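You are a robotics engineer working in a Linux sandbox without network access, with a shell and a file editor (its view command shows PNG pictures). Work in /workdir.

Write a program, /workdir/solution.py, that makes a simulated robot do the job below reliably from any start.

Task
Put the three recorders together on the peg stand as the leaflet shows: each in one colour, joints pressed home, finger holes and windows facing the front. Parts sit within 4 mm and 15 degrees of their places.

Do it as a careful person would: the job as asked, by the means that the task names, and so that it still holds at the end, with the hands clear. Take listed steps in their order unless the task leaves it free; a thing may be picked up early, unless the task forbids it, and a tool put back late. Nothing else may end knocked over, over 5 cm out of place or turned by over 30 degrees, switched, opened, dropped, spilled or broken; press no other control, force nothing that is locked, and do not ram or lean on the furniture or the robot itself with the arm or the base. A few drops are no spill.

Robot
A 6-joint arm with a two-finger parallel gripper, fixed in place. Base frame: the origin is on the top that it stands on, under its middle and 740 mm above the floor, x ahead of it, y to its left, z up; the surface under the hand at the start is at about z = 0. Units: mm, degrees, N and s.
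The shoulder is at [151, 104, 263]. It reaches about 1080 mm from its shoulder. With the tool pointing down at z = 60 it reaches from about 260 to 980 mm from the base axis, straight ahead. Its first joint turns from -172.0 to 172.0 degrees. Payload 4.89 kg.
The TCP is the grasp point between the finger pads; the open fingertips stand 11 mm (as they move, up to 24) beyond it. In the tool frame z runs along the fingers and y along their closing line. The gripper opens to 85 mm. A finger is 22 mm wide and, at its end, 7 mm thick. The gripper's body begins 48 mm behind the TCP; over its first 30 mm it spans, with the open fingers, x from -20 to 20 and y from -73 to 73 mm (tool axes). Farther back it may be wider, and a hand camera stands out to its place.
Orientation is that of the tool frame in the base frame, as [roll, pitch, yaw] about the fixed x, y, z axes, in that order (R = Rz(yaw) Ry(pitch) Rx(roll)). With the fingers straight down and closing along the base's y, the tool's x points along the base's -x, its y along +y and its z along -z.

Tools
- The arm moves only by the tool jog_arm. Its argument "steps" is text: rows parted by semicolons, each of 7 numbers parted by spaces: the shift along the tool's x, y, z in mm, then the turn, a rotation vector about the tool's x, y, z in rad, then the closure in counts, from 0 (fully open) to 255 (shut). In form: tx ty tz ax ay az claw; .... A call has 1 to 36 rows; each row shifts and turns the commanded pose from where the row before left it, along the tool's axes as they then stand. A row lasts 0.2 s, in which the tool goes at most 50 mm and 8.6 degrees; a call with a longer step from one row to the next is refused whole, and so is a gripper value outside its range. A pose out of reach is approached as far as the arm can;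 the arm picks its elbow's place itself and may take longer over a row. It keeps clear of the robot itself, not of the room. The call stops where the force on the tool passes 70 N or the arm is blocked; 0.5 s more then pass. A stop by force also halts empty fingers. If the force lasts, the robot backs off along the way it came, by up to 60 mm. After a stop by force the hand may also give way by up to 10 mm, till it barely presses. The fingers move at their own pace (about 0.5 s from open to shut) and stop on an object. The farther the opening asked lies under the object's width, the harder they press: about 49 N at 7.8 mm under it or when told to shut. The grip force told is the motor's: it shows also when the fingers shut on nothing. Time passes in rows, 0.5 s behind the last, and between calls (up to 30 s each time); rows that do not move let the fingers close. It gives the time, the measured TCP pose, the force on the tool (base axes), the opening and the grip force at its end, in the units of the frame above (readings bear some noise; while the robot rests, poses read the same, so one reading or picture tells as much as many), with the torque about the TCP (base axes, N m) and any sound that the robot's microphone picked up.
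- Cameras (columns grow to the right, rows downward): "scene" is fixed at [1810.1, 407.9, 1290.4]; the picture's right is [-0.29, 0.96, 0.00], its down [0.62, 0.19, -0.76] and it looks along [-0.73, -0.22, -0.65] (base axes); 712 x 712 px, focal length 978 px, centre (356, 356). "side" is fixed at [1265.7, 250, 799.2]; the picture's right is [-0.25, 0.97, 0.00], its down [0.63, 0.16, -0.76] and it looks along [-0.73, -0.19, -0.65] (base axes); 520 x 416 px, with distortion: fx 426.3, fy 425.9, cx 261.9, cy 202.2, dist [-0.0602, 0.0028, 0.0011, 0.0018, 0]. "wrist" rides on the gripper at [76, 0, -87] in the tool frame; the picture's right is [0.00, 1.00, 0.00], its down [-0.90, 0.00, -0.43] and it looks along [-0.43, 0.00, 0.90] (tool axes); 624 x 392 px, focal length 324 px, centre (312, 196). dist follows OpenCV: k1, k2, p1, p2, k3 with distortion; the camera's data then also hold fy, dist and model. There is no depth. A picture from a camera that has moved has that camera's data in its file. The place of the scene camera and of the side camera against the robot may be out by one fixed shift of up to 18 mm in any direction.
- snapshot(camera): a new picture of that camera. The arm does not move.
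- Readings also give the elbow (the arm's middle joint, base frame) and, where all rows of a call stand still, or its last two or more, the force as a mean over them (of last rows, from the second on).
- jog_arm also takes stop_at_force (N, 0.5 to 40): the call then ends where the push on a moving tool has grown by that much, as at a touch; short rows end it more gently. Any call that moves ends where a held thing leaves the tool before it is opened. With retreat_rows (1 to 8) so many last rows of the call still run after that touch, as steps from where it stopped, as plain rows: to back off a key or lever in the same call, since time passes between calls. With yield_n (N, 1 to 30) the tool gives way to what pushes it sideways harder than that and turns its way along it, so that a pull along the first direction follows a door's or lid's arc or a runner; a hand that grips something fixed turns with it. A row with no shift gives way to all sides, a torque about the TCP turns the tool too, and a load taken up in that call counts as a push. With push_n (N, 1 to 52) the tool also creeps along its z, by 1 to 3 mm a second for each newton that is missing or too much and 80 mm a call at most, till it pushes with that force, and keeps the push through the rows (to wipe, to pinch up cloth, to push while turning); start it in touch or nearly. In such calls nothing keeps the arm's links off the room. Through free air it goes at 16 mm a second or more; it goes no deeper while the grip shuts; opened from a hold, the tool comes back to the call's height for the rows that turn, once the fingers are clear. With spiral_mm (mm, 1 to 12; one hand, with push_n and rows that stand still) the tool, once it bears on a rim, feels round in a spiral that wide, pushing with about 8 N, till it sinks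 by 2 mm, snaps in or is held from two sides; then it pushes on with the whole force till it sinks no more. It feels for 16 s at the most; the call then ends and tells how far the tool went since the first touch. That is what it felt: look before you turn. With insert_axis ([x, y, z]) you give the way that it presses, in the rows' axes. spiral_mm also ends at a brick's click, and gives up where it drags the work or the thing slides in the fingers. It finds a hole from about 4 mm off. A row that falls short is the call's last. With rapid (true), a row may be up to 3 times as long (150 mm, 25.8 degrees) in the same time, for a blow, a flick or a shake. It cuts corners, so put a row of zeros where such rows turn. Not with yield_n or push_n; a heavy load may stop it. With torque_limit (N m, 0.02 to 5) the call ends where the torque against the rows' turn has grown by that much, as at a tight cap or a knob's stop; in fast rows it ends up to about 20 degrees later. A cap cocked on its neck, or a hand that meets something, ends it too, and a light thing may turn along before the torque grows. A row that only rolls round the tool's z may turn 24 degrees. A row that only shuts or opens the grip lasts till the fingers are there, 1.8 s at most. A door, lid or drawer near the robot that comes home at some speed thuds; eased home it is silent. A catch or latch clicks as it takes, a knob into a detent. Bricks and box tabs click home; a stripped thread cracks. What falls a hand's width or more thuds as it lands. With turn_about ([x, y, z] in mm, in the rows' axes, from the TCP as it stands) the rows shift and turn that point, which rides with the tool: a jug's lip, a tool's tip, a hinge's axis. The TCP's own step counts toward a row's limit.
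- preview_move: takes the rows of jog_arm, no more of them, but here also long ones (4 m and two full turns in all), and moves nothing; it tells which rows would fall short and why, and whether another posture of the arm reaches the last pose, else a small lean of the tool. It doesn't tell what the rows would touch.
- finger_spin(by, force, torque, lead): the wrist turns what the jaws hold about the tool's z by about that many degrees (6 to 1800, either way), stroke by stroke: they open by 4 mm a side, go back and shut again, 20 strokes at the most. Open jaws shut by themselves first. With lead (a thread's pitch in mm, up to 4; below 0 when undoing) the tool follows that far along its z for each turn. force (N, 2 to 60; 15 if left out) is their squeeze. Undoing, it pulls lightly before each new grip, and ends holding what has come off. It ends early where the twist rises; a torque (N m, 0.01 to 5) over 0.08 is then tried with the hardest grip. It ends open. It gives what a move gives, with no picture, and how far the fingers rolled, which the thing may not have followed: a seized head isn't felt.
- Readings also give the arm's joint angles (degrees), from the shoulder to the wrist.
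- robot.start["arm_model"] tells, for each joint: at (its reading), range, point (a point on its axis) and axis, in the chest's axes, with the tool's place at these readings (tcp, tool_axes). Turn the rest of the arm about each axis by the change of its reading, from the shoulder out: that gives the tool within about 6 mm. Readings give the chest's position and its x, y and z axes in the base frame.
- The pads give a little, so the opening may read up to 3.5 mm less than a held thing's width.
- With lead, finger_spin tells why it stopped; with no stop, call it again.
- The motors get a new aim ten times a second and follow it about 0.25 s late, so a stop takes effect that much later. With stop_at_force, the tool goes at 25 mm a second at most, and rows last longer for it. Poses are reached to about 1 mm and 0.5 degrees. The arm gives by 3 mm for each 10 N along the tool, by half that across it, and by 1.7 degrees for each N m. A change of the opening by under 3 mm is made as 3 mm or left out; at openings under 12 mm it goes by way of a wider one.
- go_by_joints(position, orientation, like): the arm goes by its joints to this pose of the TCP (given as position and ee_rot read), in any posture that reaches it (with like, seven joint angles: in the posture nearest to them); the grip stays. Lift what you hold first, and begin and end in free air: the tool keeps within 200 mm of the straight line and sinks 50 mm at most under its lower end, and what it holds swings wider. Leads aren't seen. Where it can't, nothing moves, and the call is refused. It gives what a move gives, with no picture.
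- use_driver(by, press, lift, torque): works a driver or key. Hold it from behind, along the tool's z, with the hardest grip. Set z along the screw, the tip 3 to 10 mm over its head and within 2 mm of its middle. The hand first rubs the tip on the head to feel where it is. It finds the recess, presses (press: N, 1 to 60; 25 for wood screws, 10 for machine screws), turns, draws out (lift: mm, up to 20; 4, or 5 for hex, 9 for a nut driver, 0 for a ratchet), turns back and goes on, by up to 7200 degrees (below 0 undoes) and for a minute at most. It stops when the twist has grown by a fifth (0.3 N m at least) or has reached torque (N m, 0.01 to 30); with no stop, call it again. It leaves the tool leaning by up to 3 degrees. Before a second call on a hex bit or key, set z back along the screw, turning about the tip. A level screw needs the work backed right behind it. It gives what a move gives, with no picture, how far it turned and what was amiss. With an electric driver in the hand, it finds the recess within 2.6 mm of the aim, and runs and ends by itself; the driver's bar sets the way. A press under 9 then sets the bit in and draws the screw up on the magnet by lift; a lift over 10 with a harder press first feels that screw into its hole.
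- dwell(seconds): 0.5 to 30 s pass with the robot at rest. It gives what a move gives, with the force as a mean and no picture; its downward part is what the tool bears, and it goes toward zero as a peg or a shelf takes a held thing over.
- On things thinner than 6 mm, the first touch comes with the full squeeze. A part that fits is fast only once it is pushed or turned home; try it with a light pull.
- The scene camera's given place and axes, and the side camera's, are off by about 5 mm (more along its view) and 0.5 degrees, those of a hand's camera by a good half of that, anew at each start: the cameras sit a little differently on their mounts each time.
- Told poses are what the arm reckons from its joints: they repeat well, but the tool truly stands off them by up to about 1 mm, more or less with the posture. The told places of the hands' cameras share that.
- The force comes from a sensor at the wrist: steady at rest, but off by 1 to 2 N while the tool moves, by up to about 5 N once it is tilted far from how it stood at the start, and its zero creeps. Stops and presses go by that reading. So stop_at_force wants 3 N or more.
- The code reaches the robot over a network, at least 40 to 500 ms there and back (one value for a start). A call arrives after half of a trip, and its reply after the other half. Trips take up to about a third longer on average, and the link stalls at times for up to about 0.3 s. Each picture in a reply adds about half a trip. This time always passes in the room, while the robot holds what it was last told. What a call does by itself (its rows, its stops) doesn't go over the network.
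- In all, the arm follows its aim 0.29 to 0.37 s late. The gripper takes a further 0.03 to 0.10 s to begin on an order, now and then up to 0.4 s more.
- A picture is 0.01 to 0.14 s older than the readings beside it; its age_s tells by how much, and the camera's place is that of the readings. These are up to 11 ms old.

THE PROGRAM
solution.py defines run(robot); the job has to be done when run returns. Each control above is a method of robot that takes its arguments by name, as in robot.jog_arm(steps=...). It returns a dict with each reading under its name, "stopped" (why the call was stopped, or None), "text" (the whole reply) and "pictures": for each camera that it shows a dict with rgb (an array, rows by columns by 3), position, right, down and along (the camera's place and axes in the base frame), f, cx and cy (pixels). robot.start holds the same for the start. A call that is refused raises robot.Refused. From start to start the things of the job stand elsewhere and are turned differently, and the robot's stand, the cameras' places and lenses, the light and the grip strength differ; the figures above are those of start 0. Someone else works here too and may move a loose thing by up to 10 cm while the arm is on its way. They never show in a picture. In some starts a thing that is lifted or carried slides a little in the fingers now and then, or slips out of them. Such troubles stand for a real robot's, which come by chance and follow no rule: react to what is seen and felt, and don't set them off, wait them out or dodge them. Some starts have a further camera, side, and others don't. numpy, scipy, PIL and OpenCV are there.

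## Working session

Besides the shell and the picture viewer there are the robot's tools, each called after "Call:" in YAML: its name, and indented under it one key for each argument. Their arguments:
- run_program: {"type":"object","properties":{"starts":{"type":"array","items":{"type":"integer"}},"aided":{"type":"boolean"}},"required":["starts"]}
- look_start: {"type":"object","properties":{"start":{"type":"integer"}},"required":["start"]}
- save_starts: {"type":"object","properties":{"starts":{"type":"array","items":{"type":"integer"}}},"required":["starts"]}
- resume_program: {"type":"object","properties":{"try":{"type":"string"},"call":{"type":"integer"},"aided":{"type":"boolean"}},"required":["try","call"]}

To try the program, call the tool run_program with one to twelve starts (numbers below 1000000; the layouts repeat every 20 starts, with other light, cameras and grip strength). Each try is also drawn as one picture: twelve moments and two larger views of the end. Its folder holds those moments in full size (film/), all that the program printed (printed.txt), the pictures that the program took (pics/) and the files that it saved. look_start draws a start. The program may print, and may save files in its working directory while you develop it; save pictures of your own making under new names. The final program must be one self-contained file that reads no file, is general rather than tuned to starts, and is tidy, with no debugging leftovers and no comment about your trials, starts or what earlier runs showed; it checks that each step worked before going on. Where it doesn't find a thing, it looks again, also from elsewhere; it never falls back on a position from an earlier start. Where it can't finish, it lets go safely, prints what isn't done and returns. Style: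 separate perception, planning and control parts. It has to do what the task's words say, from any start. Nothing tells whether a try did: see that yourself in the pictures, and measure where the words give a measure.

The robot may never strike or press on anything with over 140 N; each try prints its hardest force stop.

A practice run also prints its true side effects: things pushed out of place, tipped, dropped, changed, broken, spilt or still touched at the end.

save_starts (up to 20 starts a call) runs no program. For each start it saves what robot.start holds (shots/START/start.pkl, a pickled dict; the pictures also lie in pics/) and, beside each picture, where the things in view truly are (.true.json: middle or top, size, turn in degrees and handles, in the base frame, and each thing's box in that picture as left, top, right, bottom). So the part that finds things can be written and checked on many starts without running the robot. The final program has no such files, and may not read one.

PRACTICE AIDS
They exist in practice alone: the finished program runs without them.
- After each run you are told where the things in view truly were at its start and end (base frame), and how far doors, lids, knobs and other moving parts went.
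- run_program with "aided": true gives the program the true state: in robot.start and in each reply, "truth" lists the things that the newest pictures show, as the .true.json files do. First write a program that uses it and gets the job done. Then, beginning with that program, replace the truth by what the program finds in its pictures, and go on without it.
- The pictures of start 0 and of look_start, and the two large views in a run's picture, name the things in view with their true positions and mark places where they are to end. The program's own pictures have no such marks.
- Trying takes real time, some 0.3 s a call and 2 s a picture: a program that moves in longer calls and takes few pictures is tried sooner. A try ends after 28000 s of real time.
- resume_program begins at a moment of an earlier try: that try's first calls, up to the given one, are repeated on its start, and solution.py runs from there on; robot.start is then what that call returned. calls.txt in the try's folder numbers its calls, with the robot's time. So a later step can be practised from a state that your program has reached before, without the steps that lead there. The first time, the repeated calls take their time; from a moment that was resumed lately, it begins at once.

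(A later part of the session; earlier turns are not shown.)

```bash
cd /workdir && cat dev/src/38_scene.py dev/src/36_detect.py
```

```text
# ---- Everything that is known of the table ----


def gaps_between(first, second):
    """For two sets of balls: the gap between each pair."""
    return cdist(first[:, :3], second[:, :3]) - first[:, 3:] - second[:, 3]


def post_balls(place, top, radius):
    return np.array([(place[0], place[1], z, radius) for z in np.arange(top - radius, 10.0, -5.0)])


class Scene:
    """The stand, the drying boards, the nine joints, the cards and the free space between them."""

    def __init__(self):
        self.camera = Camera()
        self.stand = StandTracker(self.camera)
        self.parts = [Part(shape, colour) for shape in SHAPES for colour in COLOURS]
        self.boards = []
        self.cards = []
        self.space = None
        self.views = []  # the pictures since anything last moved

    def missing(self):
        return [part for part in self.parts if part.pose is None]

    def below(self, part):
        """The joints of the same recorder that go under this one."""
        return [other for other in self.parts
                if other.colour == part.colour and other.shape.home < part.shape.home]

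    def seat(self, part):
        return self.stand.pose @ make_pose([PEG_X, dot_place(part.colour)[1], part.shape.home])

    def slabs(self):
        stand = [] if self.stand.pose is None else [(self.stand.pose, STAND_SIZE)]
        return [(board, BOARD_SIZE) for board in self.boards] + stand

    def ground(self, points, margin=0.0):
        """The height of the table, board or stand under each point."""
        height = np.zeros(np.shape(points)[:-1])
        for pose, size in self.slabs():
            over = np.all(np.abs(apply(invert(pose), points)[..., :2]) < size[:2] / 2 + margin, -1)
            height = np.maximum(height, over * size[2])
        return height

    def footing(self, part, place):
        """The height at which a loose joint stands here: on the ground or in its seat's mouth."""
        if np.linalg.norm((place - self.seat(part)[:3, 3])[:2]) < 8.0:
            return part.shape.home + part.shape.travel - 5.0
        return self.ground(place)

    def pins(self):
        return [apply(board, (x, y, 0.0)) for board in self.boards for x, y in BOARD_PINS]

    def joint_balls(self, *left_out):
        return np.vstack([np.zeros((0, 4))] + [part.shape.balls(part.pose) for part in self.parts
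                                               if part.pose is not None and part not in left_out])

    def obstacles(self, *left_out):
        """Balls that fill the joints, the boards' pins and the stand's pegs."""
        posts = [post_balls(pin, PIN_TOP, PIN_RADIUS) for pin in self.pins()]
        if self.stand.pose is not None:
            posts += [post_balls(self.seat(part)[:3, 3], PEG_TOP, PEG_RADIUS)
                      for part in self.parts if part.shape is FOOT]
        return np.vstack([self.joint_balls(*left_out)] + posts)

    def last_obstacles(self, part):
        """The obstacles as they will be once all joints but this one are mounted."""
        return np.vstack([self.obstacles(*self.parts)] + [
            other.shape.balls(self.seat(other)) for other in self.parts if other is not part])

    def clearance(self, balls):
        """How far each ball is from air that has not been seen to be free."""
        if self.space is None:
            return balls[:, 2] - CEILING - balls[:, 3]
        return self.space.clearance(balls[:, :3]) - balls[:, 3]

    def card_rims(self, *left_out):
        return np.vstack([np.zeros((0, 4))] + [card_rim(card.pose) for card in self.cards
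                                               if card not in left_out])

    def card_gap(self, balls):
        """The least gap between these balls and the cards, or the air where the leaflet may be."""
        if not self.cards:
            return np.maximum(self.clearance(balls), balls[:, 2] - balls[:, 3] - CARD_RISE[2]).min()
        local = np.array([apply(invert(card.pose), balls[:, :3]) for card in self.cards])
        nearest = ramp(local @ CARD_RISE, 0.0, CARD_RISE @ CARD_RISE)[..., None] * CARD_RISE
        nearest[..., 1] = np.clip(local[..., 1], -CARD_WIDTH / 2, CARD_WIDTH / 2)
        return np.min(np.linalg.norm(local - nearest, axis=2) - balls[:, 3])

    def take_in(self, view):
        """Note a new picture and follow the stand in it."""
        before = self.stand.pose
        view.dots = self.stand.update(view)
        if before is not None:
            for part in self.parts:
                if part.mounted:
                    part.pose = self.stand.pose @ invert(before) @ part.pose
        self.views = self.views[-23:] + [view]

    def carve(self, view):
        known = [apply(pose, slab(size).reshape(-1, 3)) for pose, size in self.slabs()]
        known += [apply(part.pose, part.shape.rings.reshape(-1, 3)) for part in self.parts
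                  if part.pose is not None]
        known += [pin + box_corners((-3, -3, 0), (3, 3, PIN_TOP)) for pin in self.pins()]
        known += [apply(self.seat(part), box_corners((-4, -4, 0), (4, 4, FOOT.travel)))
                  for part in self.parts if part.shape is FOOT]
        self.space.carve(view, known)

    def views_of(self, point, count):
        """The nearest of the current pictures that show this point."""
        showing = [view for view in self.views if view.shows(point)]
        return sorted(showing, key=lambda view: np.linalg.norm(view.position - point))[:count]

    def find_boards(self, centre, reach):
        """Look for drying boards in the current pictures; a new fit takes an older one's place."""
        fits = []
        for guess in propose_boards(self.views, Grid(centre, reach, 5.0)):
            views = self.views_of(guess[:3, 3], 6)
            if len(views) >= 2:
                fits.append(fit_outline(slab(BOARD_SIZE), "brown", guess, views, STANDING,
                                        reaches=(12, 6, 3, 2), others=self.joint_balls()))
        found = [pose for pose, score in sorted(fits, key=lambda fit: -fit[1]) if score > 0.42]
        older, self.boards = self.boards, []
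        for pose in found + older:
            if all(separation(pose, other)[0] > BOARD_SIZE[0] for other, _ in self.slabs()):
                self.boards.append(pose)

    def find_cards(self, centre):
        """Look for cards in the current pictures; a known card follows the best fit near it."""
        fits = [fit_outline(card_points(2, 2), "paper", guess, self.views, STANDING,
                            reaches=(16, 8, 4, 3), others=self.joint_balls())
                for guess in propose_cards(self.views, Grid(centre, 900.0, 6.0))]
        settled = []
        for pose, score in sorted(fits, key=lambda fit: -fit[1]):
            known = [card for card in self.cards
                     if np.linalg.norm(apply(card.pose - pose, CARD_RISE / 2)) < 150.0]
            if score > 0.5 and not any(card in settled for card in known):
                if not known:
                    self.cards.append(Card(pose))
                settled.append((known or self.cards)[-1])
                settled[-1].pose = pose

    def fit_loose(self, part, guess, views, reaches):
        """Fit a joint that stands, leans or lies on the table, on a board or on the stand."""
        middle = apply(guess, 0.5 * part.shape.length * UP)
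        if is_upright(guess):
            guess = spun(make_pose([*middle[:2], self.footing(part, middle)]), heading(guess[:3, 0]))
            freedom, frame = STANDING, None
        elif abs(guess[2, 2]) > 0.3:
            freedom, frame = TIPPED, None
        else:
            freedom, frame = LYING, make_pose(middle, axes_from(guess[:3, 2], UP))
        return fit_outline(part.shape.rings, part.colour, guess, views, freedom, frame, reaches,
                           self.joint_balls(part))

    def _judge(self, part, guess, thorough):
        """The fitted pose near a guess, and a score that is zero for one that cannot be."""
        views = self.views_of(apply(guess, 0.5 * part.shape.length * UP), 7 if thorough else 4)
        overlap = gaps_between(part.shape.balls(guess), self.joint_balls(part))
        if len(views) < 3 or np.min(overlap, initial=0.0) < -14.0:
            return guess, 0.0
        turns = (0, 90, 180, 270) if thorough and part.shape is HEAD else (0,)
        reaches = (6, 4, 3, 2) if thorough else (8, 4, 2)
        return max((self.fit_loose(part, spun(guess, turn), views, reaches) for turn in turns),
                   key=lambda fit: fit[1])

    def find_joints(self, centres):
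        """Look round these places for missing and moved joints; the best fits are settled first."""
        for part in self.parts:
            if (part.pose is not None and not part.mounted
                    and cdist([part.middle[:2]], np.array(centres)[:, :2]).min() < 200.0):
                pose, score = self._judge(part, part.pose, False)
                if score < 0.45 or separation(pose, part.pose)[0] > 4.0:
                    part.lose()
        missing = self.missing()
        guesses = [(part, make_pose(place)) for part in missing
                   for place in self.pins() + [self.seat(part)[:3, 3]]]
        for centre in centres:
            guesses += propose_joints(self.views_of(centre, 10), Grid(centre, 300.0, 5.0), missing)
        trials = [(part, *self._judge(part, guess, False)) for part, guess in guesses]
        trials = sorted((trial for trial in trials if trial[2] > 0.4), key=lambda t: -t[2])
        for least in (0.85, 0.76, 0.66):
            for i, (part, guess, score) in enumerate(trials):
                if part.pose is None and score > least - 0.25:
                    pose, score = self._judge(part, guess, True)
                    trials[i] = (part, pose, score)
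                    if score > least:
                        part.pose = pose
        for part in missing:
            if part.pose is not None:
                views = self.views_of(part.middle, 10)
                part.pose, _ = self.fit_loose(part, part.pose, views[:7], (2, 1.5))
                for view in views if part.upright else ():
                    self.sight(part, view)

    def covers(self, view, part):
        """Whether the picture has a free sight of the place where the joint is thought to be."""
        spine = apply(part.pose, part.shape.spine(10.0))
        behind = hidden(spine, view.position, self.joint_balls(part))
        return np.mean(view.shows(spine) & ~behind) > 0.4

    def sight(self, part, view):
        """Where one picture shows a standing joint, or None. Gathers evidence for its front."""
        pose, score = self.fit_loose(part, part.pose, [view], (4, 2, 1.5))
        if score < 0.4 or separation(pose, part.pose)[0] > 4.0:
            return None
        square = make_pose(pose[:3, 3])
        part.evidence = part.evidence + front_evidence(part.shape, square, view,
                                                       self.joint_balls(part))
        front = read_front(part.evidence)
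        if front is not None:
            part.front_known, part.pose = True, spun(make_pose(part.pose[:3, 3]), front)
        return make_pose(pose[:3, 3], part.pose[:3, :3]) if part.front_known else pose

    def sight_lying(self, part, view):
        """Where a new picture and the earlier ones together show a lying joint, or None."""
        earlier = [other for other in self.views_of(part.middle, 5) if other is not view]
        pose, _ = self.fit_loose(part, part.pose, [view] + earlier, (3, 2, 1.5))
        _, score = fit_outline(part.shape.rings, part.colour, pose, [view], 3.0 * UNMOVED,
                               reaches=(2, 1.5), others=self.joint_balls(part))
        return pose if score > 0.35 else None

    def sight_mounted(self, part, view):
        """How far a picture shows a joint off its seat, and its turn off the front; else Nones.

        A joint that has snapped in cannot stand too high, and only a head can lean far out.
        """
        others, seat = self.joint_balls(part), self.seat(part)
        freedom = RAISED if not part.felt_home else LEANING if part.shape is HEAD else SEATED
        pose, score = fit_outline(part.shape.rings, part.colour, seat, [view], freedom, None,
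                                  (6, 4, 2, 1.5), others)
        square = make_pose(pose[:3, 3], axes_from(pose[:3, 2], seat[:3, 0]))
        turn = read_front(front_evidence(part.shape, square, view, others))
        shift = apply(pose - seat, 0.5 * part.shape.length * UP)
        shift = np.append(shift[:2] * (part.shape is HEAD), max(shift[2], 0.0))
        return (shift, turn) if score > 0.4 else (None, None)

    def sight_held(self, hold, view):
        """Correct how the joint sits in the fingers, if its outline and marks show it moved."""
        shape, colour = hold.part.shape, hold.part.colour

        def fit(freedom, doubt, swing=0.0, slide=0.0):
            guess = (view.tool @ make_pose(axes=rotation([0.0, swing, 0.0])) @ hold.offset
                     @ make_pose(slide * UP))
            bore = guess[:3, 2]
            frame = make_pose(view.tool[:3, 3], axes_from(bore, np.cross(view.tool[:3, 1], bore)))
            pose, score = fit_outline(shape.rings, colour, guess, [view], freedom, frame, (3, 2, 1))
            return score - doubt - 0.002 * (abs(swing) + abs(slide)), pose

        fits = [fit(UNMOVED, 0.0), fit(OFF_CENTRE, 0.15)]
        if fits[0][0] == 0.0:  # held so that the camera has no sight of it
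            return
        fits += [fit(SLID, 0.3, slide=slide) for slide in range(-46, 25 if hold.misses else 0, 2)]
        fits += [fit(SWUNG, 0.3 if hold.misses else 0.5, swing, slide)
                 for swing in range(-24, 25, 3) for slide in range(-15, 6, 5)]
        fits = [(0.2, view.tool @ hold.offset)] + [each for each in fits if each[0] > 0.2]
        evidence = [front_evidence(shape, pose, view) for _, pose in fits]
        frontal = np.abs(wrap(FRONT_ANGLES)) < 30.0
        marks = np.array([front_merit(each)[frontal].max() for each in evidence])
        best = np.argmax([score for score, _ in fits] + 0.8 * marks / max(marks.max(), 5.0))
        hold.offset = invert(view.tool) @ fits[best][1]
        turn = read_front(evidence[best], least=3.5)
        if turn is not None and abs(turn) < 30.0:
            hold.offset = spun(hold.offset, turn)


# ---- Rough places of things, where several pictures agree ----


@dataclass
class Grid:
    """A square of cells on the table; the first index runs along x."""

    centre: np.ndarray
    reach: float
    pitch: float

    def __post_init__(self):
        self.count = round(2 * self.reach / self.pitch) + 1
        self.corner = np.array(self.centre[:2]) - self.reach

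    def place(self, cell, height):
        return np.append(self.corner + self.pitch * np.array(cell), height)

    def cells(self, points):
        return (points[..., :2] - self.corner) / self.pitch

    def offsets(self, reach, angle, ahead=0.0):
        """For a filter mask: how far each cell lies from a point, along and across a heading."""
        steps = np.arange(-round(reach / self.pitch), round(reach / self.pitch) + 1) * self.pitch
        return [np.abs(steps[:, None] * way[0] + steps * way[1] - shift)
                for way, shift in ((level(angle), ahead), (level(angle + 90.0), 0.0))]

    def gather(self, view, image, height):
        """What an image of this view shows at each cell, at this height."""
        camera = invert(view.pose)
        lens = np.array([[view.focal, 0, view.centre[0]], [0, view.focal, view.centre[1]], [0, 0, 1]])
        warp = lens @ np.column_stack([self.pitch * camera[:3, 1], self.pitch * camera[:3, 0],
                                       apply(camera, self.place((0, 0), height))])
        seen = cv2.warpPerspective(image, warp, (self.count, self.count),
                                   flags=cv2.INTER_LINEAR | cv2.WARP_INVERSE_MAP)
        index = np.arange(self.count)
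        seen[warp[2, 0] * index + warp[2, 1] * index[:, None] + warp[2, 2] < 30.0] = 0
        return seen


def contrast(image, inner, outer):
    """At each cell: the image's mean under one mask, less its mean under another."""
    return cv2.filter2D(image, -1, inner / inner.sum() - outer / outer.sum())


def peaks(images, count, least, window=7):
    """The highest separate peaks of a stack of images, as (which image, cell) pairs."""
    best, which = np.max(images, 0), np.argmax(images, 0)
    found = map(tuple, np.argwhere((best >= ndimage.maximum_filter(best, window)) & (best > least)))
    return [(which[cell], cell) for cell in sorted(found, key=lambda cell: -best[cell])[:count]]


def propose_boards(views, grid):
    votes = sum(grid.gather(view, np.dstack([view.tint["brown"] * view.open, view.open]),
                            BOARD_SIZE[2]) for view in views)
    share = votes[..., 0] / (votes[..., 1] + 0.7)
    angles, fits = range(0, 180, 6), []
    for angle in angles:
        along, across = grid.offsets(135.0, angle)
        beyond = np.maximum(along - BOARD_SIZE[0] / 2, across - BOARD_SIZE[1] / 2)
        fits.append(contrast(share, beyond < 0.0, (beyond > 4.0) & (beyond < 20.0)))
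    return [make_pose(grid.place(cell, 0.0), rotation(angles[which] * UP))
            for which, cell in peaks(fits, 6, 0.12)]


def centre_card(guess, views):
    """The guess, slid along its edge to where there is paper from end to end, and how much."""
    points = card_points(12, 201, width=1000.0)[1:-1]
    seen = apply(guess, points)
    paper = sum(sample(view.tint["paper"] * view.open, view.project(seen)) for view in views)
    share = paper.sum(0) / (sum(view.shows(seen) for view in views).sum(0) + 3.0)
    places = points[0, :, 1]
    beyond = np.abs(places[:, None] - places) - CARD_WIDTH / 2
    best = np.argmax(((beyond < 0.0) - 2.5 * np.sign(beyond) * (np.abs(beyond) < 30.0)) @ share)
    return guess @ make_pose([0.0, places[best], 0.0]), share[beyond[best] < 0.0].mean()


def propose_cards(views, grid):
    """Rough poses of cards, from straight edges of paper at the height of their upper one."""
    angles = np.arange(0.0, 180.0, 2.0)
    images = [np.dstack([cv2.GaussianBlur(np.sqrt(np.float32(view.rgb[..., 2])), (0, 0), 1.5),
                         view.open, cv2.blur(view.tint["paper"], (7, 7))]) for view in views]
    for top in np.add(CARD_LIFTS, CARD_RISE[2]):
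        grain, shown = 0.0, 0.7  # edges as complex numbers with twice the angle of their normal
        for view, image in zip(views, images):
            shade, clear, paper = np.moveaxis(grid.gather(view, image, top), 2, 0)
            slope = ndimage.sobel(shade, 0) + 1j * ndimage.sobel(shade, 1)
            clear = ndimage.minimum_filter(clear, 3)
            grain += clear * ramp(paper, 0.0, 0.3) * slope ** 2 / (np.abs(slope) ** 2 + 6.0)
            shown += clear
        grain *= (np.hypot(*grid.offsets(grid.reach, 0.0)) < grid.reach) / shown
        fits = []
        for angle in angles:
            along, across = grid.offsets(250.0, angle)
            on_line, beyond = ramp(along, grid.pitch, 0.0), across - CARD_WIDTH / 2
            mask = on_line * -np.sign(beyond) * (beyond < 40.0) * grid.pitch / CARD_WIDTH
            fits.append(cv2.filter2D(np.real(grain / np.exp(2j * np.radians(angle))), -1, mask))
        for (which, cell), flip in itertools.product(peaks(fits, 12, 0.12, 15), (0.0, 180.0)):
            edge = make_pose(grid.place(cell, top), rotation((angles[which] + flip) * UP))
            guess, paper = centre_card(edge @ make_pose(-CARD_RISE), views)
            if paper > 0.5:
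                yield guess


def joint_colours(view):
    """Per pixel: how much it looks like a red, an ivory and a blue joint, and whether it is open."""
    smooth = cv2.GaussianBlur(view.rgb.astype(np.float32), (0, 0), 1.0)
    width = 2 * round(24.0 * view.focal / max(view.position[2] - 80.0, 150.0)) + 1
    pallor = cv2.morphologyEx(smooth[..., 2] + 20.0, cv2.MORPH_CLOSE, np.ones((5, 5)))
    around = cv2.morphologyEx(pallor, cv2.MORPH_OPEN, np.ones((width, width)))
    usual = cv2.medianBlur(view.rgb[..., 2], min(3 * width, 255)) + 20.0
    ivory = view.tint["ivory"] * ramp(pallor / np.maximum(around, usual), 1.08, 1.3)
    stack = np.dstack([view.tint["red"], ivory, view.tint["blue"], np.ones_like(ivory)])
    return (stack * view.open[..., None]).astype(np.float32)


LAYERS = np.array([15.0, 27.0, 43.0, 60.0, 80.0, 100.0, 120.0, 140.0, 160.0, 175.0])


def column_fit(share, grid, length, bore):
    """At each cell: how well a joint that rises from there along this bore suits a colour's share."""
    drift = np.rint(LAYERS[:, None] * bore[:2] / bore[2] / grid.pitch).astype(int)
    share = np.array([np.roll(layer, -cells, (0, 1)) for layer, cells in zip(share, drift)])
    column, over = share[LAYERS < length * bore[2] + 8.0].mean(0), LAYERS > length * bore[2] + 30.0
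    if over.any():
        column -= 0.6 * share[over].mean(0)
    radius = np.hypot(*grid.offsets(35.0, 0.0))
    return contrast(column, radius < 12.0, np.abs(radius - 30.0) < 5.0)


def standing_guesses(share, grid, length):
    for _, cell in peaks([column_fit(share, grid, length, UP)], 5, 0.08):
        yield make_pose(grid.place(cell, 0.0))


def leaning_guesses(share, grid, length):
    bores = [rotation(tilt * level(azimuth)) @ UP
             for tilt in (13.0, 27.0, 41.0, 55.0) for azimuth in range(0, 360, 15)]
    for which, cell in peaks([column_fit(share, grid, length, bore) for bore in bores], 4, 0.12):
        bore = bores[which]
        middle = grid.place(cell, 0.0) + (0.5 * length + 12.0 / bore[2]) * bore
        for way in (bore, -bore):
            yield make_pose(middle - 0.5 * length * way, axes_from(way, UP))


def lying_guesses(share, grid, length):
    ways, fits = list(itertools.product((0, 1), range(0, 180, 10))), []
    for layer, angle in ways:
        along, across = grid.offsets(length / 2 + 25.0, angle)
        beyond = np.maximum(along - length / 2, across - 12.0)
        fits.append(contrast(share[layer] - 0.5 * share[4], ramp(beyond, 2.5, -2.5),
                             (beyond > 6.0) & (beyond < 20.0)))
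    for which, cell in peaks(fits, 3, 0.12):
        layer, angle = ways[which]
        for way in (level(angle), -level(angle)):
            yield make_pose(grid.place(cell, LAYERS[layer]) - 0.5 * length * way, axes_from(way, UP))


def propose_joints(views, grid, parts):
    """Rough poses of these joints, as (part, pose) pairs. One that has been moved may also lean."""
    votes = np.zeros((len(LAYERS), grid.count, grid.count, 4), np.float32)
    for view in views:
        colours = joint_colours(view)
        for layer, height in zip(votes, LAYERS):
            layer += grid.gather(view, colours, height)
    for part in parts:
        own = votes[..., COLOURS.index(part.colour)]
        share = own / (votes[..., 3] - 0.45 * (votes[..., :3].sum(-1) - own) + 0.7)
        moved = part.last_seen is not None
        for guesses in [standing_guesses, lying_guesses] + [leaning_guesses] * moved:
            yield from ((part, guess) for guess in guesses(share, grid, part.shape.length))


class FreeSpace:
    """The air over the table through which the camera has seen the bare top or a known thing."""

    def __init__(self, centre, views):
        self.grid = Grid(centre, 750.0, 10.0)
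        self.heights = np.arange(0.0, CEILING, 20.0)
        self.free = np.zeros((len(self.heights), self.grid.count, self.grid.count), bool)
        self.top_votes = np.zeros((self.grid.count, self.grid.count, 2), np.float32)
        self.room = None
        around = np.array([centre + 175.0 * level(angle) for angle in range(0, 360, 5)])
        colours = np.vstack([sample(view.rgb, view.project(around))[view.shows(around)]
                             for view in views])
        self.top_colour = np.median(chroma(colours), axis=1)

    def carve(self, view, known):
        """Take in a picture, with the point clouds of the things that have a model of their own."""
        a, b, light = chroma(cv2.GaussianBlur(view.rgb, (0, 0), 1.2))
        top = ((np.abs(a - self.top_colour[0]) < 0.09)
               & (np.abs(b - self.top_colour[1] - 0.03) < 0.15)
               & (light > 0.35 * self.top_colour[2])) * view.open
        self.top_votes += self.grid.gather(view, np.dstack([top, view.open]), 0.0)
        things = np.zeros_like(top)
        for points in known:
            if np.min((points - view.position) @ view.pose[:3, 2]) > 30.0:
                fill_hull(things, view.project(points))
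        plain = cv2.medianBlur(top | cv2.dilate(things, np.ones((9, 9))), 5) * view.open
        inside = cv2.distanceTransform(plain, cv2.DIST_L2, 3)
        for layer, height in zip(self.free, self.heights):
            cell_size = self.grid.pitch * view.focal / max(view.position[2] - height, 30.0)
            layer |= self.grid.gather(view, inside, height) > 0.6 * cell_size
        self.room = None

    def clearance(self, points):
        """How far each point is from anything that may be there; negative inside of it."""
        if self.room is None:
            solid = np.pad(~(self.free | self.free[0]), ((0, 6), (0, 0), (0, 0)))
            size = (20.0, self.grid.pitch, self.grid.pitch)
            self.room = (ndimage.distance_transform_edt(~solid, size)
                         - ndimage.distance_transform_edt(solid, size))
        cells = np.column_stack([points[:, 2] / 20.0, self.grid.cells(points)])
        return ndimage.map_coordinates(self.room, cells.T, order=1, mode="nearest")

    def bare_places(self, margin):
        """Points with at least this much bare top all round, and how much each of them has."""
        bare = self.top_votes[..., 0] > np.maximum(0.3 * self.top_votes[..., 1], 2.5)
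        room = ndimage.distance_transform_edt(bare)[::3, ::3] * self.grid.pitch
        return [(self.grid.place(3 * cell, 0.0), room[tuple(cell)])
                for cell in np.argwhere(room > margin)]
```

```bash
cd /workdir && cat dev/src/40_kinematics.py dev/src/44_planner.py; cat dev/x_res.py; cat dev/x_wall.py
```

```text
# ======================================================================================
# Planning
# ======================================================================================


class Kinematics:
    """Closed-form kinematics of the arm in its elbow-up posture, from the robot's own model."""

    MOVING = [0, 1, 3, 4, 5, 6]

    def __init__(self, start):
        model = start["arm_model"]
        point = np.array(model["point"], float)[self.MOVING]
        axis = np.array(model["axis"], float)[self.MOVING]
        tcp = np.array(model["tcp"], float)
        self.shoulder = point[0] + start["chest position"]
        self.upper = np.linalg.norm(np.cross(point[2] - point[1], axis[1]))
        self.fore = np.linalg.norm(np.cross(point[3] - point[2], axis[1]))
        self.side = (point[4] - point[0]) @ axis[1]
        self.wrist = abs((point[5] - point[4]) @ axis[4])
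        self.tool = (tcp - point[4]) @ axis[5]
        limits = np.array(model["range"], float)[self.MOVING]
        self.low = np.maximum(limits[:, 0], [-109, -95, 8, -65, 18, -180])
        self.high = np.minimum(limits[:, 1], [75, 115, 158, 235, 162, 180])
        self.fence = []  # small balls that the shoulder and the upper arm must not touch

    def keep_off(self, balls):
        self.fence = balls[np.linalg.norm(balls[:, :3] - self.shoulder, axis=1) < 380.0]

    def shoulder_gap(self, pan, lift, balls):
        """The least gap between small balls and the shoulder's housing or the upper arm."""
        if not len(balls):
            return math.inf
        x, y, z = ((balls[:, :3] - self.shoulder) @ rotation(pan * UP) @ rotation([0.0, lift, 0.0])).T
        housing = np.maximum(np.maximum(np.abs(x), np.abs(z)) - 60.0, np.abs(y - 104.0) - 104.0)
        return np.minimum(housing, np.hypot(np.hypot(x, y - 138.0), np.minimum(z, 0.0)) - 45.0).min()

    def joints(self, pose, spare=8.0):
        """Joint angles that reach the pose with this much to spare at the limits, or None."""
        z = pose[:3, 2]
        hub = pose[:3, 3] - self.tool * z - self.shoulder
        radius = math.hypot(hub[0], hub[1])
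        if radius < self.side + 40.0:
            return None
        pan = heading(hub) - math.degrees(math.asin(self.side / radius))
        out, across = level(pan), level(pan + 90.0)
        link = unit(np.cross(z, across))
        a, b = (hub - self.wrist * link) @ out, hub[2] - self.wrist * link[2]
        cosine = (a * a + b * b - self.upper ** 2 - self.fore ** 2) / (2 * self.upper * self.fore)
        if abs(cosine) > 1.0:
            return None
        elbow = math.acos(cosine)
        lift = math.atan2(a, b) - math.atan2(self.fore * math.sin(elbow),
                                             self.upper + self.fore * cosine)
        pitch = math.degrees(lift + elbow - math.atan2(-link[2], link @ out))
        roll = math.degrees(math.atan2(link @ pose[:3, 1], -link @ pose[:3, 0]))
        joints = np.array([pan, math.degrees(lift), math.degrees(elbow), wrap(pitch - 100) + 100,
                           angle_between(z, across), roll])
        off_post = joints[1] - 0.75 * pan + 49.0  # the elbow swings back toward the robot's post
        if min(*(joints - self.low), *(self.high - joints), off_post) <= spare:
            return None
        return joints if self.shoulder_gap(*joints[:2], self.fence) > spare - 4.0 else None

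    def chain(self, joints):
        """The tool's pose, and the places of elbow, forearm's end and both wrist joints."""
        lift, elbow, pitch, swing = np.radians(joints[1:5])
        out, across = level(joints[0]), level(joints[0] + 90.0)
        knee = self.shoulder + self.upper * (math.sin(lift) * out + math.cos(lift) * UP)
        end = knee + self.fore * (math.sin(lift + elbow) * out + math.cos(lift + elbow) * UP)
        link = math.cos(lift + elbow - pitch) * out - math.sin(lift + elbow - pitch) * UP
        hub = end + self.side * across + self.wrist * link
        z = math.cos(swing) * across - math.sin(swing) * np.cross(link, across)
        pose = spun(make_pose(hub + self.tool * z, axes_from(z, -link)), joints[5])
        return pose, np.array([knee, end, end + self.side * across, hub])

    def link_balls(self, joints):
        """Balls that fill the arm from the middle of its upper link to its wrist."""
        tool, (knee, end, bend, hub) = self.chain(joints)
        beside = bend - end
        links = [((self.shoulder + knee) / 2 + beside, knee + beside, 0.0, 60.0),
                 (knee, end, 0.0, 50.0), (end, bend, 15.0, 58.0), (bend, hub, 10.0, 52.0),
                 (hub, hub + 50.0 * tool[:3, 2], 10.0, 50.0)]
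        return np.array([(*centre, radius) for first, last, overhang, radius in links
                         for centre in np.linspace(first - overhang * unit(last - first), last,
                                                   2 + int(np.linalg.norm(last - first) / 40))])

    def bearing(self, point):
        return heading(point - self.shoulder)

    def around(self, azimuth, radius, height):
        """A point in cylinder coordinates about the arm's first joint."""
        return np.append(self.shoulder[:2], height) + radius * level(azimuth)

    def within_reach(self, pose, spare=8.0):
        """The pose, leant outward and drawn inward as far as the arm needs, or None."""
        out = level(self.bearing(pose[:3, 3]))
        for amount in range(0, 25, 3):
            tried = make_pose(pose[:3, 3] - 4.0 * amount * out,
                              rotation(amount * np.cross(out, UP)) @ pose[:3, :3])
            if self.joints(tried, spare) is not None:
                return tried
        return None

    def sweep(self, first, last):
        """Poses on the straight way in joint space between two sets of joint angles."""
        change = np.abs(last - first)
        count = max(1, math.ceil(max(change[:3].sum() / 3.0, change[3:].max() / 6.0)))
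        return [self.chain(first + (last - first) * (i + 1) / count)[0] for i in range(count)]


class Planner:
    """Chooses viewpoints, grasps and routes that keep the arm clear of the things on the table."""

    def __init__(self, kinematics, scene):
        self.kinematics, self.scene = kinematics, scene
        self.blocked = []  # poses of the tool on the way to which the arm met something

    # ---- Clearances ----

    def _body(self, tool, gap, hold=None):
        """Balls on the corners of the hand and in the joint that it holds, which may slide down."""
        corners = apply(tool, hand_corners(gap))
        load = [hold.part.shape.balls(shifted(tool @ hold.offset, -sag * UP))
                for sag in (0.0, 25.0) if hold is not None]
        return np.vstack([np.pad(corners, ((0, 0), (0, 1)))] + load)

    def _hand_room(self, tool, boxes, balls):
        """The least gap between boxes that ride with the tool and any of these balls."""
        centres = apply(invert(tool), balls[:, :3])[:, None]
        outside = np.maximum(np.maximum(boxes[:, 0] - centres, centres - boxes[:, 1]), 0.0)
        return np.min(np.linalg.norm(outside, axis=2) - balls[:, 3:], initial=99.0)

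    def risk(self, tool, obstacles, gap=AJAR):
        """A cost for reaching straight down to this pose; infinite where the arm would touch."""
        body = self._body(tool, gap)
        if np.min(body[:, 2] - self.scene.ground(body[:, :3], 3.0)) < 2.5:
            return math.inf
        joints = self.kinematics.joints(tool)
        if joints is None:
            return math.inf
        links = self.kinematics.link_balls(joints)
        swept = np.vstack([hand_boxes(gap), hand_boxes(0.75 * gap)[:4], hand_boxes(0.5 * gap)[:4]])
        room = min(self._hand_room(shifted(tool, rise * UP), swept, obstacles)
                   for rise in (0, 15, 40))
        card_gap = self.scene.card_gap(np.vstack([body, links]))
        room = min(room, 0.5 * gaps_between(links, obstacles).min(),
                   0.5 * (card_gap if self.scene.cards else max(card_gap, 8.0)))
        failures = sum(np.all(np.less(separation(tool, pose), 20.0)) for pose in self.blocked)
        if room < 1.5 or failures > 1:
            return math.inf
        unseen = [max(0.0, 10.0 - self.scene.clearance(balls).min()) for balls in (body, links)]
        lowness = ramp(np.min(links[:, 2] - links[:, 3]), 200.0, 50.0)
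        return (150.0 / min(room, 15.0) - 10.0 + 40.0 * failures
                + 0.4 * unseen[0] + (0.04 + 0.4 * lowness) * unseen[1])

    def headroom(self, tool, gap, hold, obstacles):
        """Below zero where this pose is not well above everything that is or may come near it."""
        joints, body = self.kinematics.joints(tool, spare=-3.0), self._body(tool, gap, hold)
        if joints is None:
            return -math.inf
        links = self.kinematics.link_balls(joints)
        near = cdist(body[:, :2], obstacles[:, :2]) < 100.0
        tops = np.max(near * (obstacles[:, 2] + obstacles[:, 3]), axis=1, initial=STAND_SIZE[2])
        return min(np.min(body[:, 2] - body[:, 3] - tops) - 20.0,
                   self.scene.clearance(body).min() - 10.0,
                   self.scene.card_gap(np.vstack([body, links])) - 15.0,
                   np.min(gaps_between(links, obstacles), initial=99.0) - 15.0)

    # ---- Routes ----

    def above(self, tool, gap, hold=None):
        """The lowest pose straight over this one that has headroom, as far as the arm reaches."""
        obstacles = self.scene.obstacles()
        while (self.headroom(tool, gap, hold, obstacles) < 0.0
               and self.kinematics.joints(shifted(tool, 10.0 * UP)) is not None):
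            tool = shifted(tool, 10.0 * UP)
        return tool

    def route(self, start, goal, gap, hold):
        """Poses that lead up, across at the lowest height that has headroom, and down."""
        obstacles, ends = self.scene.obstacles(), [start, goal]
        best, most, lowest = None, -math.inf, min(start[2, 3], goal[2, 3])
        for height in np.arange(lowest, max(lowest + 1.0, 600.0), 20.0):
            for i, pose in enumerate((start, goal)):
                spare = -4.0 if self.kinematics.joints(pose) is None else 8.0
                rise = height - pose[2, 3]
                raised = self.kinematics.within_reach(shifted(pose, rise * UP), spare)
                if raised is not None and height > pose[2, 3]:
                    ends[i] = raised
            first, last = (self.kinematics.joints(pose, spare=-8.0) for pose in ends)
            if first is None or last is None:
                continue
            across = ends[:1] + self.kinematics.sweep(first, last)
            room = min(self.headroom(pose, gap, hold, obstacles) for pose in across[::-2] + ends[:1])
            if room > most + 5.0 or room >= 0.0:
                best, most = across + [goal], room
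            if room >= 0.0:
                break
        return best

    # ---- Viewpoints ----

    def lookouts(self, pan):
        """Poses for looking down from all sides and from high up, with the shoulder at rest."""
        for roll in np.linspace(-147.0, 147.0, 7):
            pitch, swing = (54.0, 90.0) - 14.0 * level(roll)[:2]
            yield self.kinematics.chain(np.array([pan, 0.0, 62.0, pitch, swing, roll]))[0]

    def stations(self, first):
        """Places to look round: the given one, then others over the table, the nearest first."""
        bearing = self.kinematics.bearing(first)
        others = [self.kinematics.around(bearing + turn, radius, 0.0)
                  for turn in range(-70, 71, 35) for radius in (400.0, 720.0)]
        others.sort(key=lambda place: np.linalg.norm(place - first))
        return [first] + [place for place in others if np.linalg.norm((place - first)[:2]) > 150.0]

    def ring(self, centre, height, offset, count=5):
        """Poses all round a place on the table, with the camera looking in."""
        bearing = self.kinematics.bearing(centre)
        poses = []
        for azimuth in bearing + 166.0 + np.linspace(-140.0, 140.0, count):
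            wanted = make_pose(np.append(centre[:2], height) + offset * level(azimuth),
                               hand_down(azimuth))
            tries = (self.kinematics.within_reach(shifted(wanted, outward * level(bearing)))
                     for outward in (0, -40, 40, -80, 80, -120, 120, -180, 180))
            poses += itertools.islice((pose for pose in tries if pose is not None), 1)
        return poses

    def close_view(self, target, azimuth, part):
        """A pose from which the camera has a free sight of a joint from about this side, or None."""
        obstacles, others = self.scene.obstacles(), self.scene.joint_balls(part)
        others = others[np.linalg.norm(others[:, :2] - target[:2], axis=1) > 8.0] + [0, 0, 0, 6.0]
        ways = itertools.product((230, 280, 340, 420), (40, 50, 60), (0, 15, -15, 30, -30), (0, 15))
        ways = sorted(ways, key=lambda way: np.abs(way) @ (1, 5, 3, 2))
        for distance, elevation, side, tip in ways:
            axes = hand_down(azimuth + side, 62.0 - elevation - tip)
            eye = target + distance * (math.cos(math.radians(elevation)) * level(azimuth + side)
                                       + math.sin(math.radians(elevation)) * UP)
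            tool = make_pose(eye - axes @ CAMERA, axes)
            if (self.kinematics.joints(tool) is not None and not hidden(target[None], eye, others)[0]
                    and self.headroom(tool, WIDE, None, obstacles) >= 0.0):
                return tool
        return None

    # ---- Grasps ----

    def upright_grasp(self, part, goal):
        """The best hold on a standing joint for taking it to this upright pose, or None."""
        obstacles = self.scene.obstacles(part)
        beside = [obstacles[np.linalg.norm(obstacles[:, :2] - pose[:2, 3], axis=1) > 8.0]
                  for pose in (part.pose, goal)]
        best, least = None, math.inf
        for lean, azimuth in itertools.product((0, 12, -12, 24, -24, 36, -36), range(-180, 180, 6)):
            cost = (max(lean, -1.3 * lean) * (0.3 if part.shape is FOOT else 0.8)
                    + min(abs(azimuth), 60) / 15.0)
            if cost >= least:
                continue
            hold = Hold(part, invert(make_pose(part.shape.grip * UP, hand_down(azimuth, lean))))
            take, put = hold.tool_for(part.pose), hold.tool_for(goal)
            for tool, rise, price in ((take, 50, math.inf), (take, 150, 12.0), (put, 120, math.inf)):
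                if self.kinematics.joints(shifted(tool, rise * UP)) is None:
                    cost += price
            for tool, things in zip((take, put), beside):
                if cost < least:
                    cost += self.risk(tool, things)
            if cost < least:
                best, least = hold, cost
        return best

    def _slanting_hold(self, part, pose, slant, side, place, roll=0.0, height=12.0):
        """A hold on a lying joint: the fingers cross its bore at this place and under this angle."""
        frame = spun(make_pose(pose[:3, 3], axes_from(pose[:3, 2], UP)), roll)
        tool = frame @ make_pose([height, 0.0, place + height / math.tan(math.radians(slant))],
                                 hand_down(90 - 90 * side, side * slant))
        return Hold(part, invert(tool) @ pose)

    def _lying_grasp(self, part, obstacles, slant, side):
        """The cost of the best hold with this slant on a lying joint, and that hold."""
        length, own = part.shape.length, part.shape.balls(part.pose)
        best, least = None, math.inf
        for roll, height in itertools.product(sorted(range(-24, 25, 8), key=abs), (12.0, 15.5, 19.0)):
            hold = self._slanting_hold(part, part.pose, slant, side, 0.0, roll, height)
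            for place in np.arange(8.0, 0.87 * length - 4.0 * (part.shape is HEAD), 4.0):
                tool = shifted(hold.tool_for(part.pose), place * part.pose[:3, 2])
                cost = (0.2 * abs(roll) + 0.25 * abs(slant - 45) + 0.2 * (height - 12.0) ** 2
                        + (side < 0) * 2.0 + 0.15 * abs(place - 0.45 * length))
                if cost < least:
                    cost += self.risk(tool, obstacles)
                if (cost < least and self._hand_room(tool, hand_boxes(AJAR), own) > 4.0
                        and self.kinematics.joints(shifted(tool, 120.0 * UP)) is not None):
                    best, least = Hold(part, invert(tool) @ part.pose), cost
        return least, best

    def _lying_grasps(self, part, obstacles):
        return sorted((self._lying_grasp(part, obstacles, slant, side)
                       for slant in (35, 45, 55, 70, 90, 105, 120) for side in (1, -1)),
                      key=lambda grasp: grasp[0])

    def gets_harder(self, part):
        """Whether the growing recorders will be in the way of taking this lying joint."""
        now, later = (self._lying_grasps(part, obstacles)[0][0] for obstacles in
                      (self.scene.obstacles(part), self.scene.last_obstacles(part)))
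        return now + 10.0 < later

    def righting_grasp(self, part):
        """A hold on a lying joint for standing it up, else for laying it elsewhere; or None."""
        grasps = self._lying_grasps(part, self.scene.obstacles(part))
        for cost, hold in grasps:
            if cost < grasps[0][0] + 20.0 and self.standing_place(hold, part.middle) is not None:
                return hold
        return grasps[0][1]

    # ---- Joints that lie too close to something to be taken ----

    def _hemmed(self, centres, radii, obstacles):
        """The share of these balls that run into a joint, a post, a card or the side of a slab."""
        scene, balls = self.scene, np.column_stack([centres, radii])
        return np.mean((gaps_between(balls, obstacles).min(1) < 0.0)
                       | [scene.card_gap(ball[None]) < 0.0 for ball in balls]
                       | (scene.ground(centres, balls[:, 3:]) > centres[:, 2] - 6.0))

    def _pusher(self, tip, legs, obstacles, least):
        """The cost, if it is less, and the first pose for taking the shut fingers' tip this way."""
        best, stages = None, (0.0, sum(legs), legs[0], legs[0] / 2, legs[0] + legs[1] / 2)
        for turn, lean, aside in itertools.product(range(0, 360, 30), range(-48, 49, 12), (0, 5, -5)):
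            axes = hand_down(heading(legs[0]) + turn, lean)
            tool = make_pose(tip + aside * level(heading(legs[0]) + 90.0), axes)
            tool = shifted(tool, 11.0 * abs(axes[2, 0]) * UP - finger_tip(0.0) * axes[:, 2])
            cost = 0.2 * abs(lean) + abs(aside) + 4.0 * (turn % 90 > 0)
            for stage in stages:
                if cost < least:
                    cost += self.risk(shifted(tool, stage), obstacles, 0.0) / len(stages)
            if cost < least and self.kinematics.joints(shifted(tool, 120.0 * UP)) is not None:
                best, least = tool, cost
        return least, best

    def shove(self, part):
        """Where shut fingers begin to push a lying joint by one end, and their way; or None.

        They meet that end along the bore and then veer, which draws it out into the open.
        A wide end follows them all the way; a thin one soon slides off, so they veer late.
        """
        shape, obstacles = part.shape, self.scene.obstacles(part)
        own, ends = shape.balls(part.pose), apply(part.pose, shape.rings[[0, -1]].mean(1))
        best, least = None, math.inf
        for end, share, veer in itertools.product((0, 1), (0.7, 0.45, 0.25), (32, -32, 0)):
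            ahead, aside, onward = (level(heading(part.pose[:3, 2]) + 180.0 * end + turn)
                                    for turn in (0, 90, veer))
            stroke = share * shape.length
            drawn = stroke if shape.sections[-end, 1] > 12.0 else 20.0
            legs = (20.0 + stroke - drawn) * ahead, drawn * onward
            lag = np.outer((own[:, :3] - ends[end]) @ ahead / shape.length, legs[1] @ aside * aside)
            moved = own[:, :3] + sum(legs) - 10.0 * ahead - lag
            if self._hemmed(moved, own[:, 3] / 2, obstacles) > 0.0:
                continue
            drawback = sum(70.0 * self._hemmed(moved + offset * aside, own[:, 3], obstacles)
                           for offset in (-40, -25, -10, 10, 25, 40)) - 20.0 * share
            tip = np.append(ends[end, :2], own[-end, 2] - shape.radius + 5.0) - 20.0 * ahead
            cost, tool = self._pusher(tip, legs, obstacles, least - drawback)
            if tool is not None:
                best, least = (tool, legs), cost + drawback
        return best

    # ---- Cards in the shoulder's way ----

    def _swing_room(self, pose, pans):
        """The least gap that the shoulder leaves to a card with this pose as the arm swings."""
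        rim = card_rim(pose)
        return min(self.kinematics.shoulder_gap(pan, lift, rim)
                   for pan in pans for lift in range(-30, 46, 15))

    def clear_place(self, card):
        """Where to slide a card that bars the arm from working round the stand, else None."""
        stand = self.scene.stand.pose
        bearing = 0.0 if stand is None else self.kinematics.bearing(stand[:3, 3])
        if self._swing_room(card.pose, bearing + np.arange(-65.0, 15.0, 3.0)) > 3.0:
            return None
        pose, along = card.pose, card.pose[:3, 1] * [1, 1, 0]
        outward = along * np.sign(along @ (pose[:3, 3] - self.kinematics.shoulder))
        while self._swing_room(pose, range(-100, 50, 3)) < 8.0:
            pose = shifted(pose, 3.0 * outward)
        return pose

    def _pinch_room(self, card, tool, shift, others):
        """The least gap that the arm leaves to anything as it reaches for a card and slides it."""
        room = self._hand_room(tool, hand_boxes(AJAR), card_rim(card.pose))
        back = -PINCH_DEPTH * tool[:3, 2]
        for moved, away in itertools.product((0, shift), (0, back, back + 25 * UP, back + 50 * UP)):
            pose = shifted(tool, moved + away)
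            joints = self.kinematics.joints(pose)
            if joints is None:
                return 0.0
            links = self.kinematics.link_balls(joints)
            room = min(room, 0.5 * self._hand_room(pose, hand_boxes(AJAR), others),
                       0.5 * gaps_between(links, others).min(initial=99.0))
        return room

    def card_grasp(self, card, shift):
        """A tool pose that pinches a card's upper edge and can go this far with it, or None."""
        others = np.vstack([self.scene.obstacles(), self.scene.card_rims(card)])
        best, least = None, math.inf
        ways = itertools.product(range(-195, 196, 39), range(-75, 76, 15), (1, -1))
        for place, slant, side in ways:
            axes = axes_from(-CARD_RISE, level(90.0 * side)) @ rotation([0.0, slant, 0.0])
            tool = card.pose @ make_pose(0.98 * CARD_RISE + place * level(90.0), axes)
            cost = abs(place) / 40.0 + abs(slant) / 10.0
            if cost < least:
                room = self._pinch_room(card, tool, shift, others)
                if room > 4.0 and cost + 200.0 / room < least:
                    best, least = tool, cost + 200.0 / room
        return best

    # ---- Places to leave a joint ----

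    def _place(self, hold, then, rest, near):
        """A resting pose on the bare table that suits this hold and the next one, or None."""
        if apply(hold.tool_for(rest), hand_corners(AJAR))[:, 2].min() < 2.5:
            return None
        obstacles = self.scene.obstacles(hold.part)
        later = np.vstack([obstacles, self.scene.last_obstacles(hold.part)])
        wanted = 70.0 if is_upright(rest) else 50.0 + 0.5 * hold.part.shape.length
        places = []
        for place, room in self.scene.space.bare_places(0.65 * wanted):
            room = min(room, cdist(place[None, :2], obstacles[:, :2]).min() - 25.0)
            if room > 0.65 * wanted and self.scene.ground(place, 0.6 * wanted) == 0.0:
                radius = np.linalg.norm((place - self.kinematics.shoulder)[:2])
                places.append((0.02 * np.linalg.norm((place - near)[:2]) + 0.4 * max(0, wanted - room)
                               + 0.05 * max(0, abs(radius - 570) - 130), place))
        best, least = None, 40.0
        for detour, place in sorted(places, key=lambda item: item[0]):
            for turn in range(0, 360, 20) if detour + 1.0 < least else ():
                pose, cost = spun(make_pose(place), turn) @ rest, detour
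                for tool, things in ((hold.tool_for(pose), obstacles), (then.tool_for(pose), later)):
                    over = shifted(tool, 150.0 * UP)
                    usable = cost < least and self.kinematics.joints(over) is not None
                    cost += self.risk(tool, things) if usable else math.inf
                if cost < least:
                    best, least = pose, cost
        return best

    def standing_place(self, hold, near):
        from_above = Hold(hold.part, invert(make_pose(hold.part.shape.grip * UP, hand_down(0.0))))
        return self._place(hold, from_above, np.eye(4), near)

    def lying_place(self, hold, near):
        """Where to lay the held joint so that a slanting hold can then stand it up, or None."""
        shape, fingers = hold.part.shape, hold.offset[2, :3]
        axes = axes_from(level(0.0), UP) @ axes_from(UP, 0.01 * level(0.0) - fingers).T
        rest = make_pose([-0.5 * shape.length, 0.0, shape.radius + 2.0], axes)
        slanting = self._slanting_hold(hold.part, rest, 45, 1, 0.5 * shape.length, height=15.0)
        return self._place(hold, slanting, rest, near)


class MouthSearch:
    """Chooses where to offer a held joint to its seat next, from where it has met a rim."""

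    def __init__(self, tool):
        steps = np.arange(-9.0, 9.1, 0.5)
        self.offsets = np.array([(x, y, 0.0) for x in steps for y in steps])
        across = self.offsets @ tool[:3, 1]  # in this direction the pads leave little doubt
        self.chance = np.exp(-np.hypot(np.linalg.norm(self.offsets, axis=1) / 2.5, across / 1.5))

    def best(self):
        return self.offsets[np.argmax(self.chance)]

    def miss(self, offset, play, hint):
        """It met a rim at this offset; hint points toward the mouth, as far as the hand felt."""
        ways = self.offsets - offset
        far = ramp(np.linalg.norm(ways, axis=1), 0.7 * play, 1.8 * play)
        self.chance *= (0.01 + far) * np.exp(unit(ways) @ hint)

    def near(self, offset, play):
        """The mouth is likely to be within this distance of the offset."""
        self.chance *= 0.1 + ramp(np.linalg.norm(self.offsets - offset, axis=1), 2.0 * play, play)




# ---- dev: resume with all but the blue head mounted ----
_find_stand = Job.find_stand
def find_stand(self, near):
    _find_stand(self, near)
    for p in self.scene.parts[:-1]:
        p.pose, p.mounted, p.felt_home = self.scene.seat(p), True, True
Job.find_stand = find_stand


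# ---- dev faults: lay joints against a wall ----
import os, re
_n = int(re.findall(r'start(\d+)', os.getcwd())[-1]); _rng = np.random.default_rng(_n); _seen = []
def wedge(self, part, wall):
    S, P, arm, shape = self.scene, self.planner, self.arm, part.shape; ob = S.obstacles(part); r = shape.radius
    beside = ob[np.linalg.norm(ob[:, :2] - part.pose[:2, 3], axis=1) > 8]
    holds = [Hold(part, invert(make_pose((shape.length * .6 - 12) * UP - np.sign(l) * -12 * level(a), hand_down(a, l)))) for l in (45, -45) for a in range(0, 360, 15)]
    holds = sorted([h for h in holds if P.risk(h.tool_for(part.pose), beside) < 30 and self.kinematics.joints(shifted(h.tool_for(part.pose), 130 * UP)) is not None], key=lambda h: P.risk(h.tool_for(part.pose), beside))[:8]
    for _ in range(150 * bool(holds)):
        hold = holds[_rng.integers(len(holds))]; sy = _rng.choice([-1, 1])
        if wall == 'card': F = min((c for c in S.cards if c.pose[2, 3] < 20), key=lambda c: separation(c.pose, S.stand.pose)[0]).pose @ make_pose([.58 * r, _rng.uniform(-140, 140), 0]); F = spun(make_pose([*F[:2, 3], 0]), heading(F[:3, 0]))
        else: F = spun(S.stand.pose, _rng.choice([0, 180])) @ make_pose([55 + r, _rng.uniform(-60, 60), 0])
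        axes = axes_from(sy * level(90.0), UP) @ axes_from(UP, 0.01 * level(0.0) - hold.offset[2, :3]).T
        pose = F @ make_pose([28, -sy * shape.length / 2, r + 2], axes); out = F[:3, 0]
        pusher = [make_pose(apply(F, [68, -sy * .09 * shape.length * (shape is HEAD), 30]), hand_down(heading(out) + t)) for t in (0, 180)]
        pusher = [t for t in pusher if P.risk(t, ob, 0.0) + P.risk(shifted(t, -45 * out), ob, 0.0) < 70]
        b = shape.balls(pose)
        if pusher and P.risk(hold.tool_for(pose), ob) < 50 and P._hemmed(b[:, :3], b[:, 3] + 3, ob) == 0 and self.kinematics.joints(shifted(hold.tool_for(pose), 130 * UP)) is not None:
            self.take(hold); self.hover(pose)
            arm.settle(shifted(self.hold.tool_for(pose), 25 * UP)); u = arm.push; arm.lower(40., 3.5, step=1.5); hold = self.hold; arm.ease_off(u); self.hold = None; part.pose = pose; arm.open(AJAR); arm.follow([shifted(arm.aim, 45 * UP)], step=15.)
            self.go(P.above(pusher[0], 46.)); arm.shut(); self.reach_down(pusher[0], 45.); arm.feel(-45 * out, 3., step=1.)
            arm.follow([shifted(arm.aim, 6 * out), P.above(shifted(arm.aim, 6 * out), 85.)], step=15.)
            self.search(part); open('inj.txt', 'a').write(f'{part} {wall} {apply(invert(F), part.middle).round()}\n')
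            return
    open('inj.txt', 'a').write(f'{part} {wall} skipped {len(holds)}\n')
_fetch = Job.fetch
def fetch(self, part):
    if part not in _seen:
        self.stand_up(part); _seen.append(part); k = len(_seen)
        if k in (3, 5, 8, 9): wedge(self, part, ('card', 'stand')[(k // 2 + k % 2 * (k > 7) + _n) % 2])
    _fetch(self, part)
Job.fetch = fetch
```

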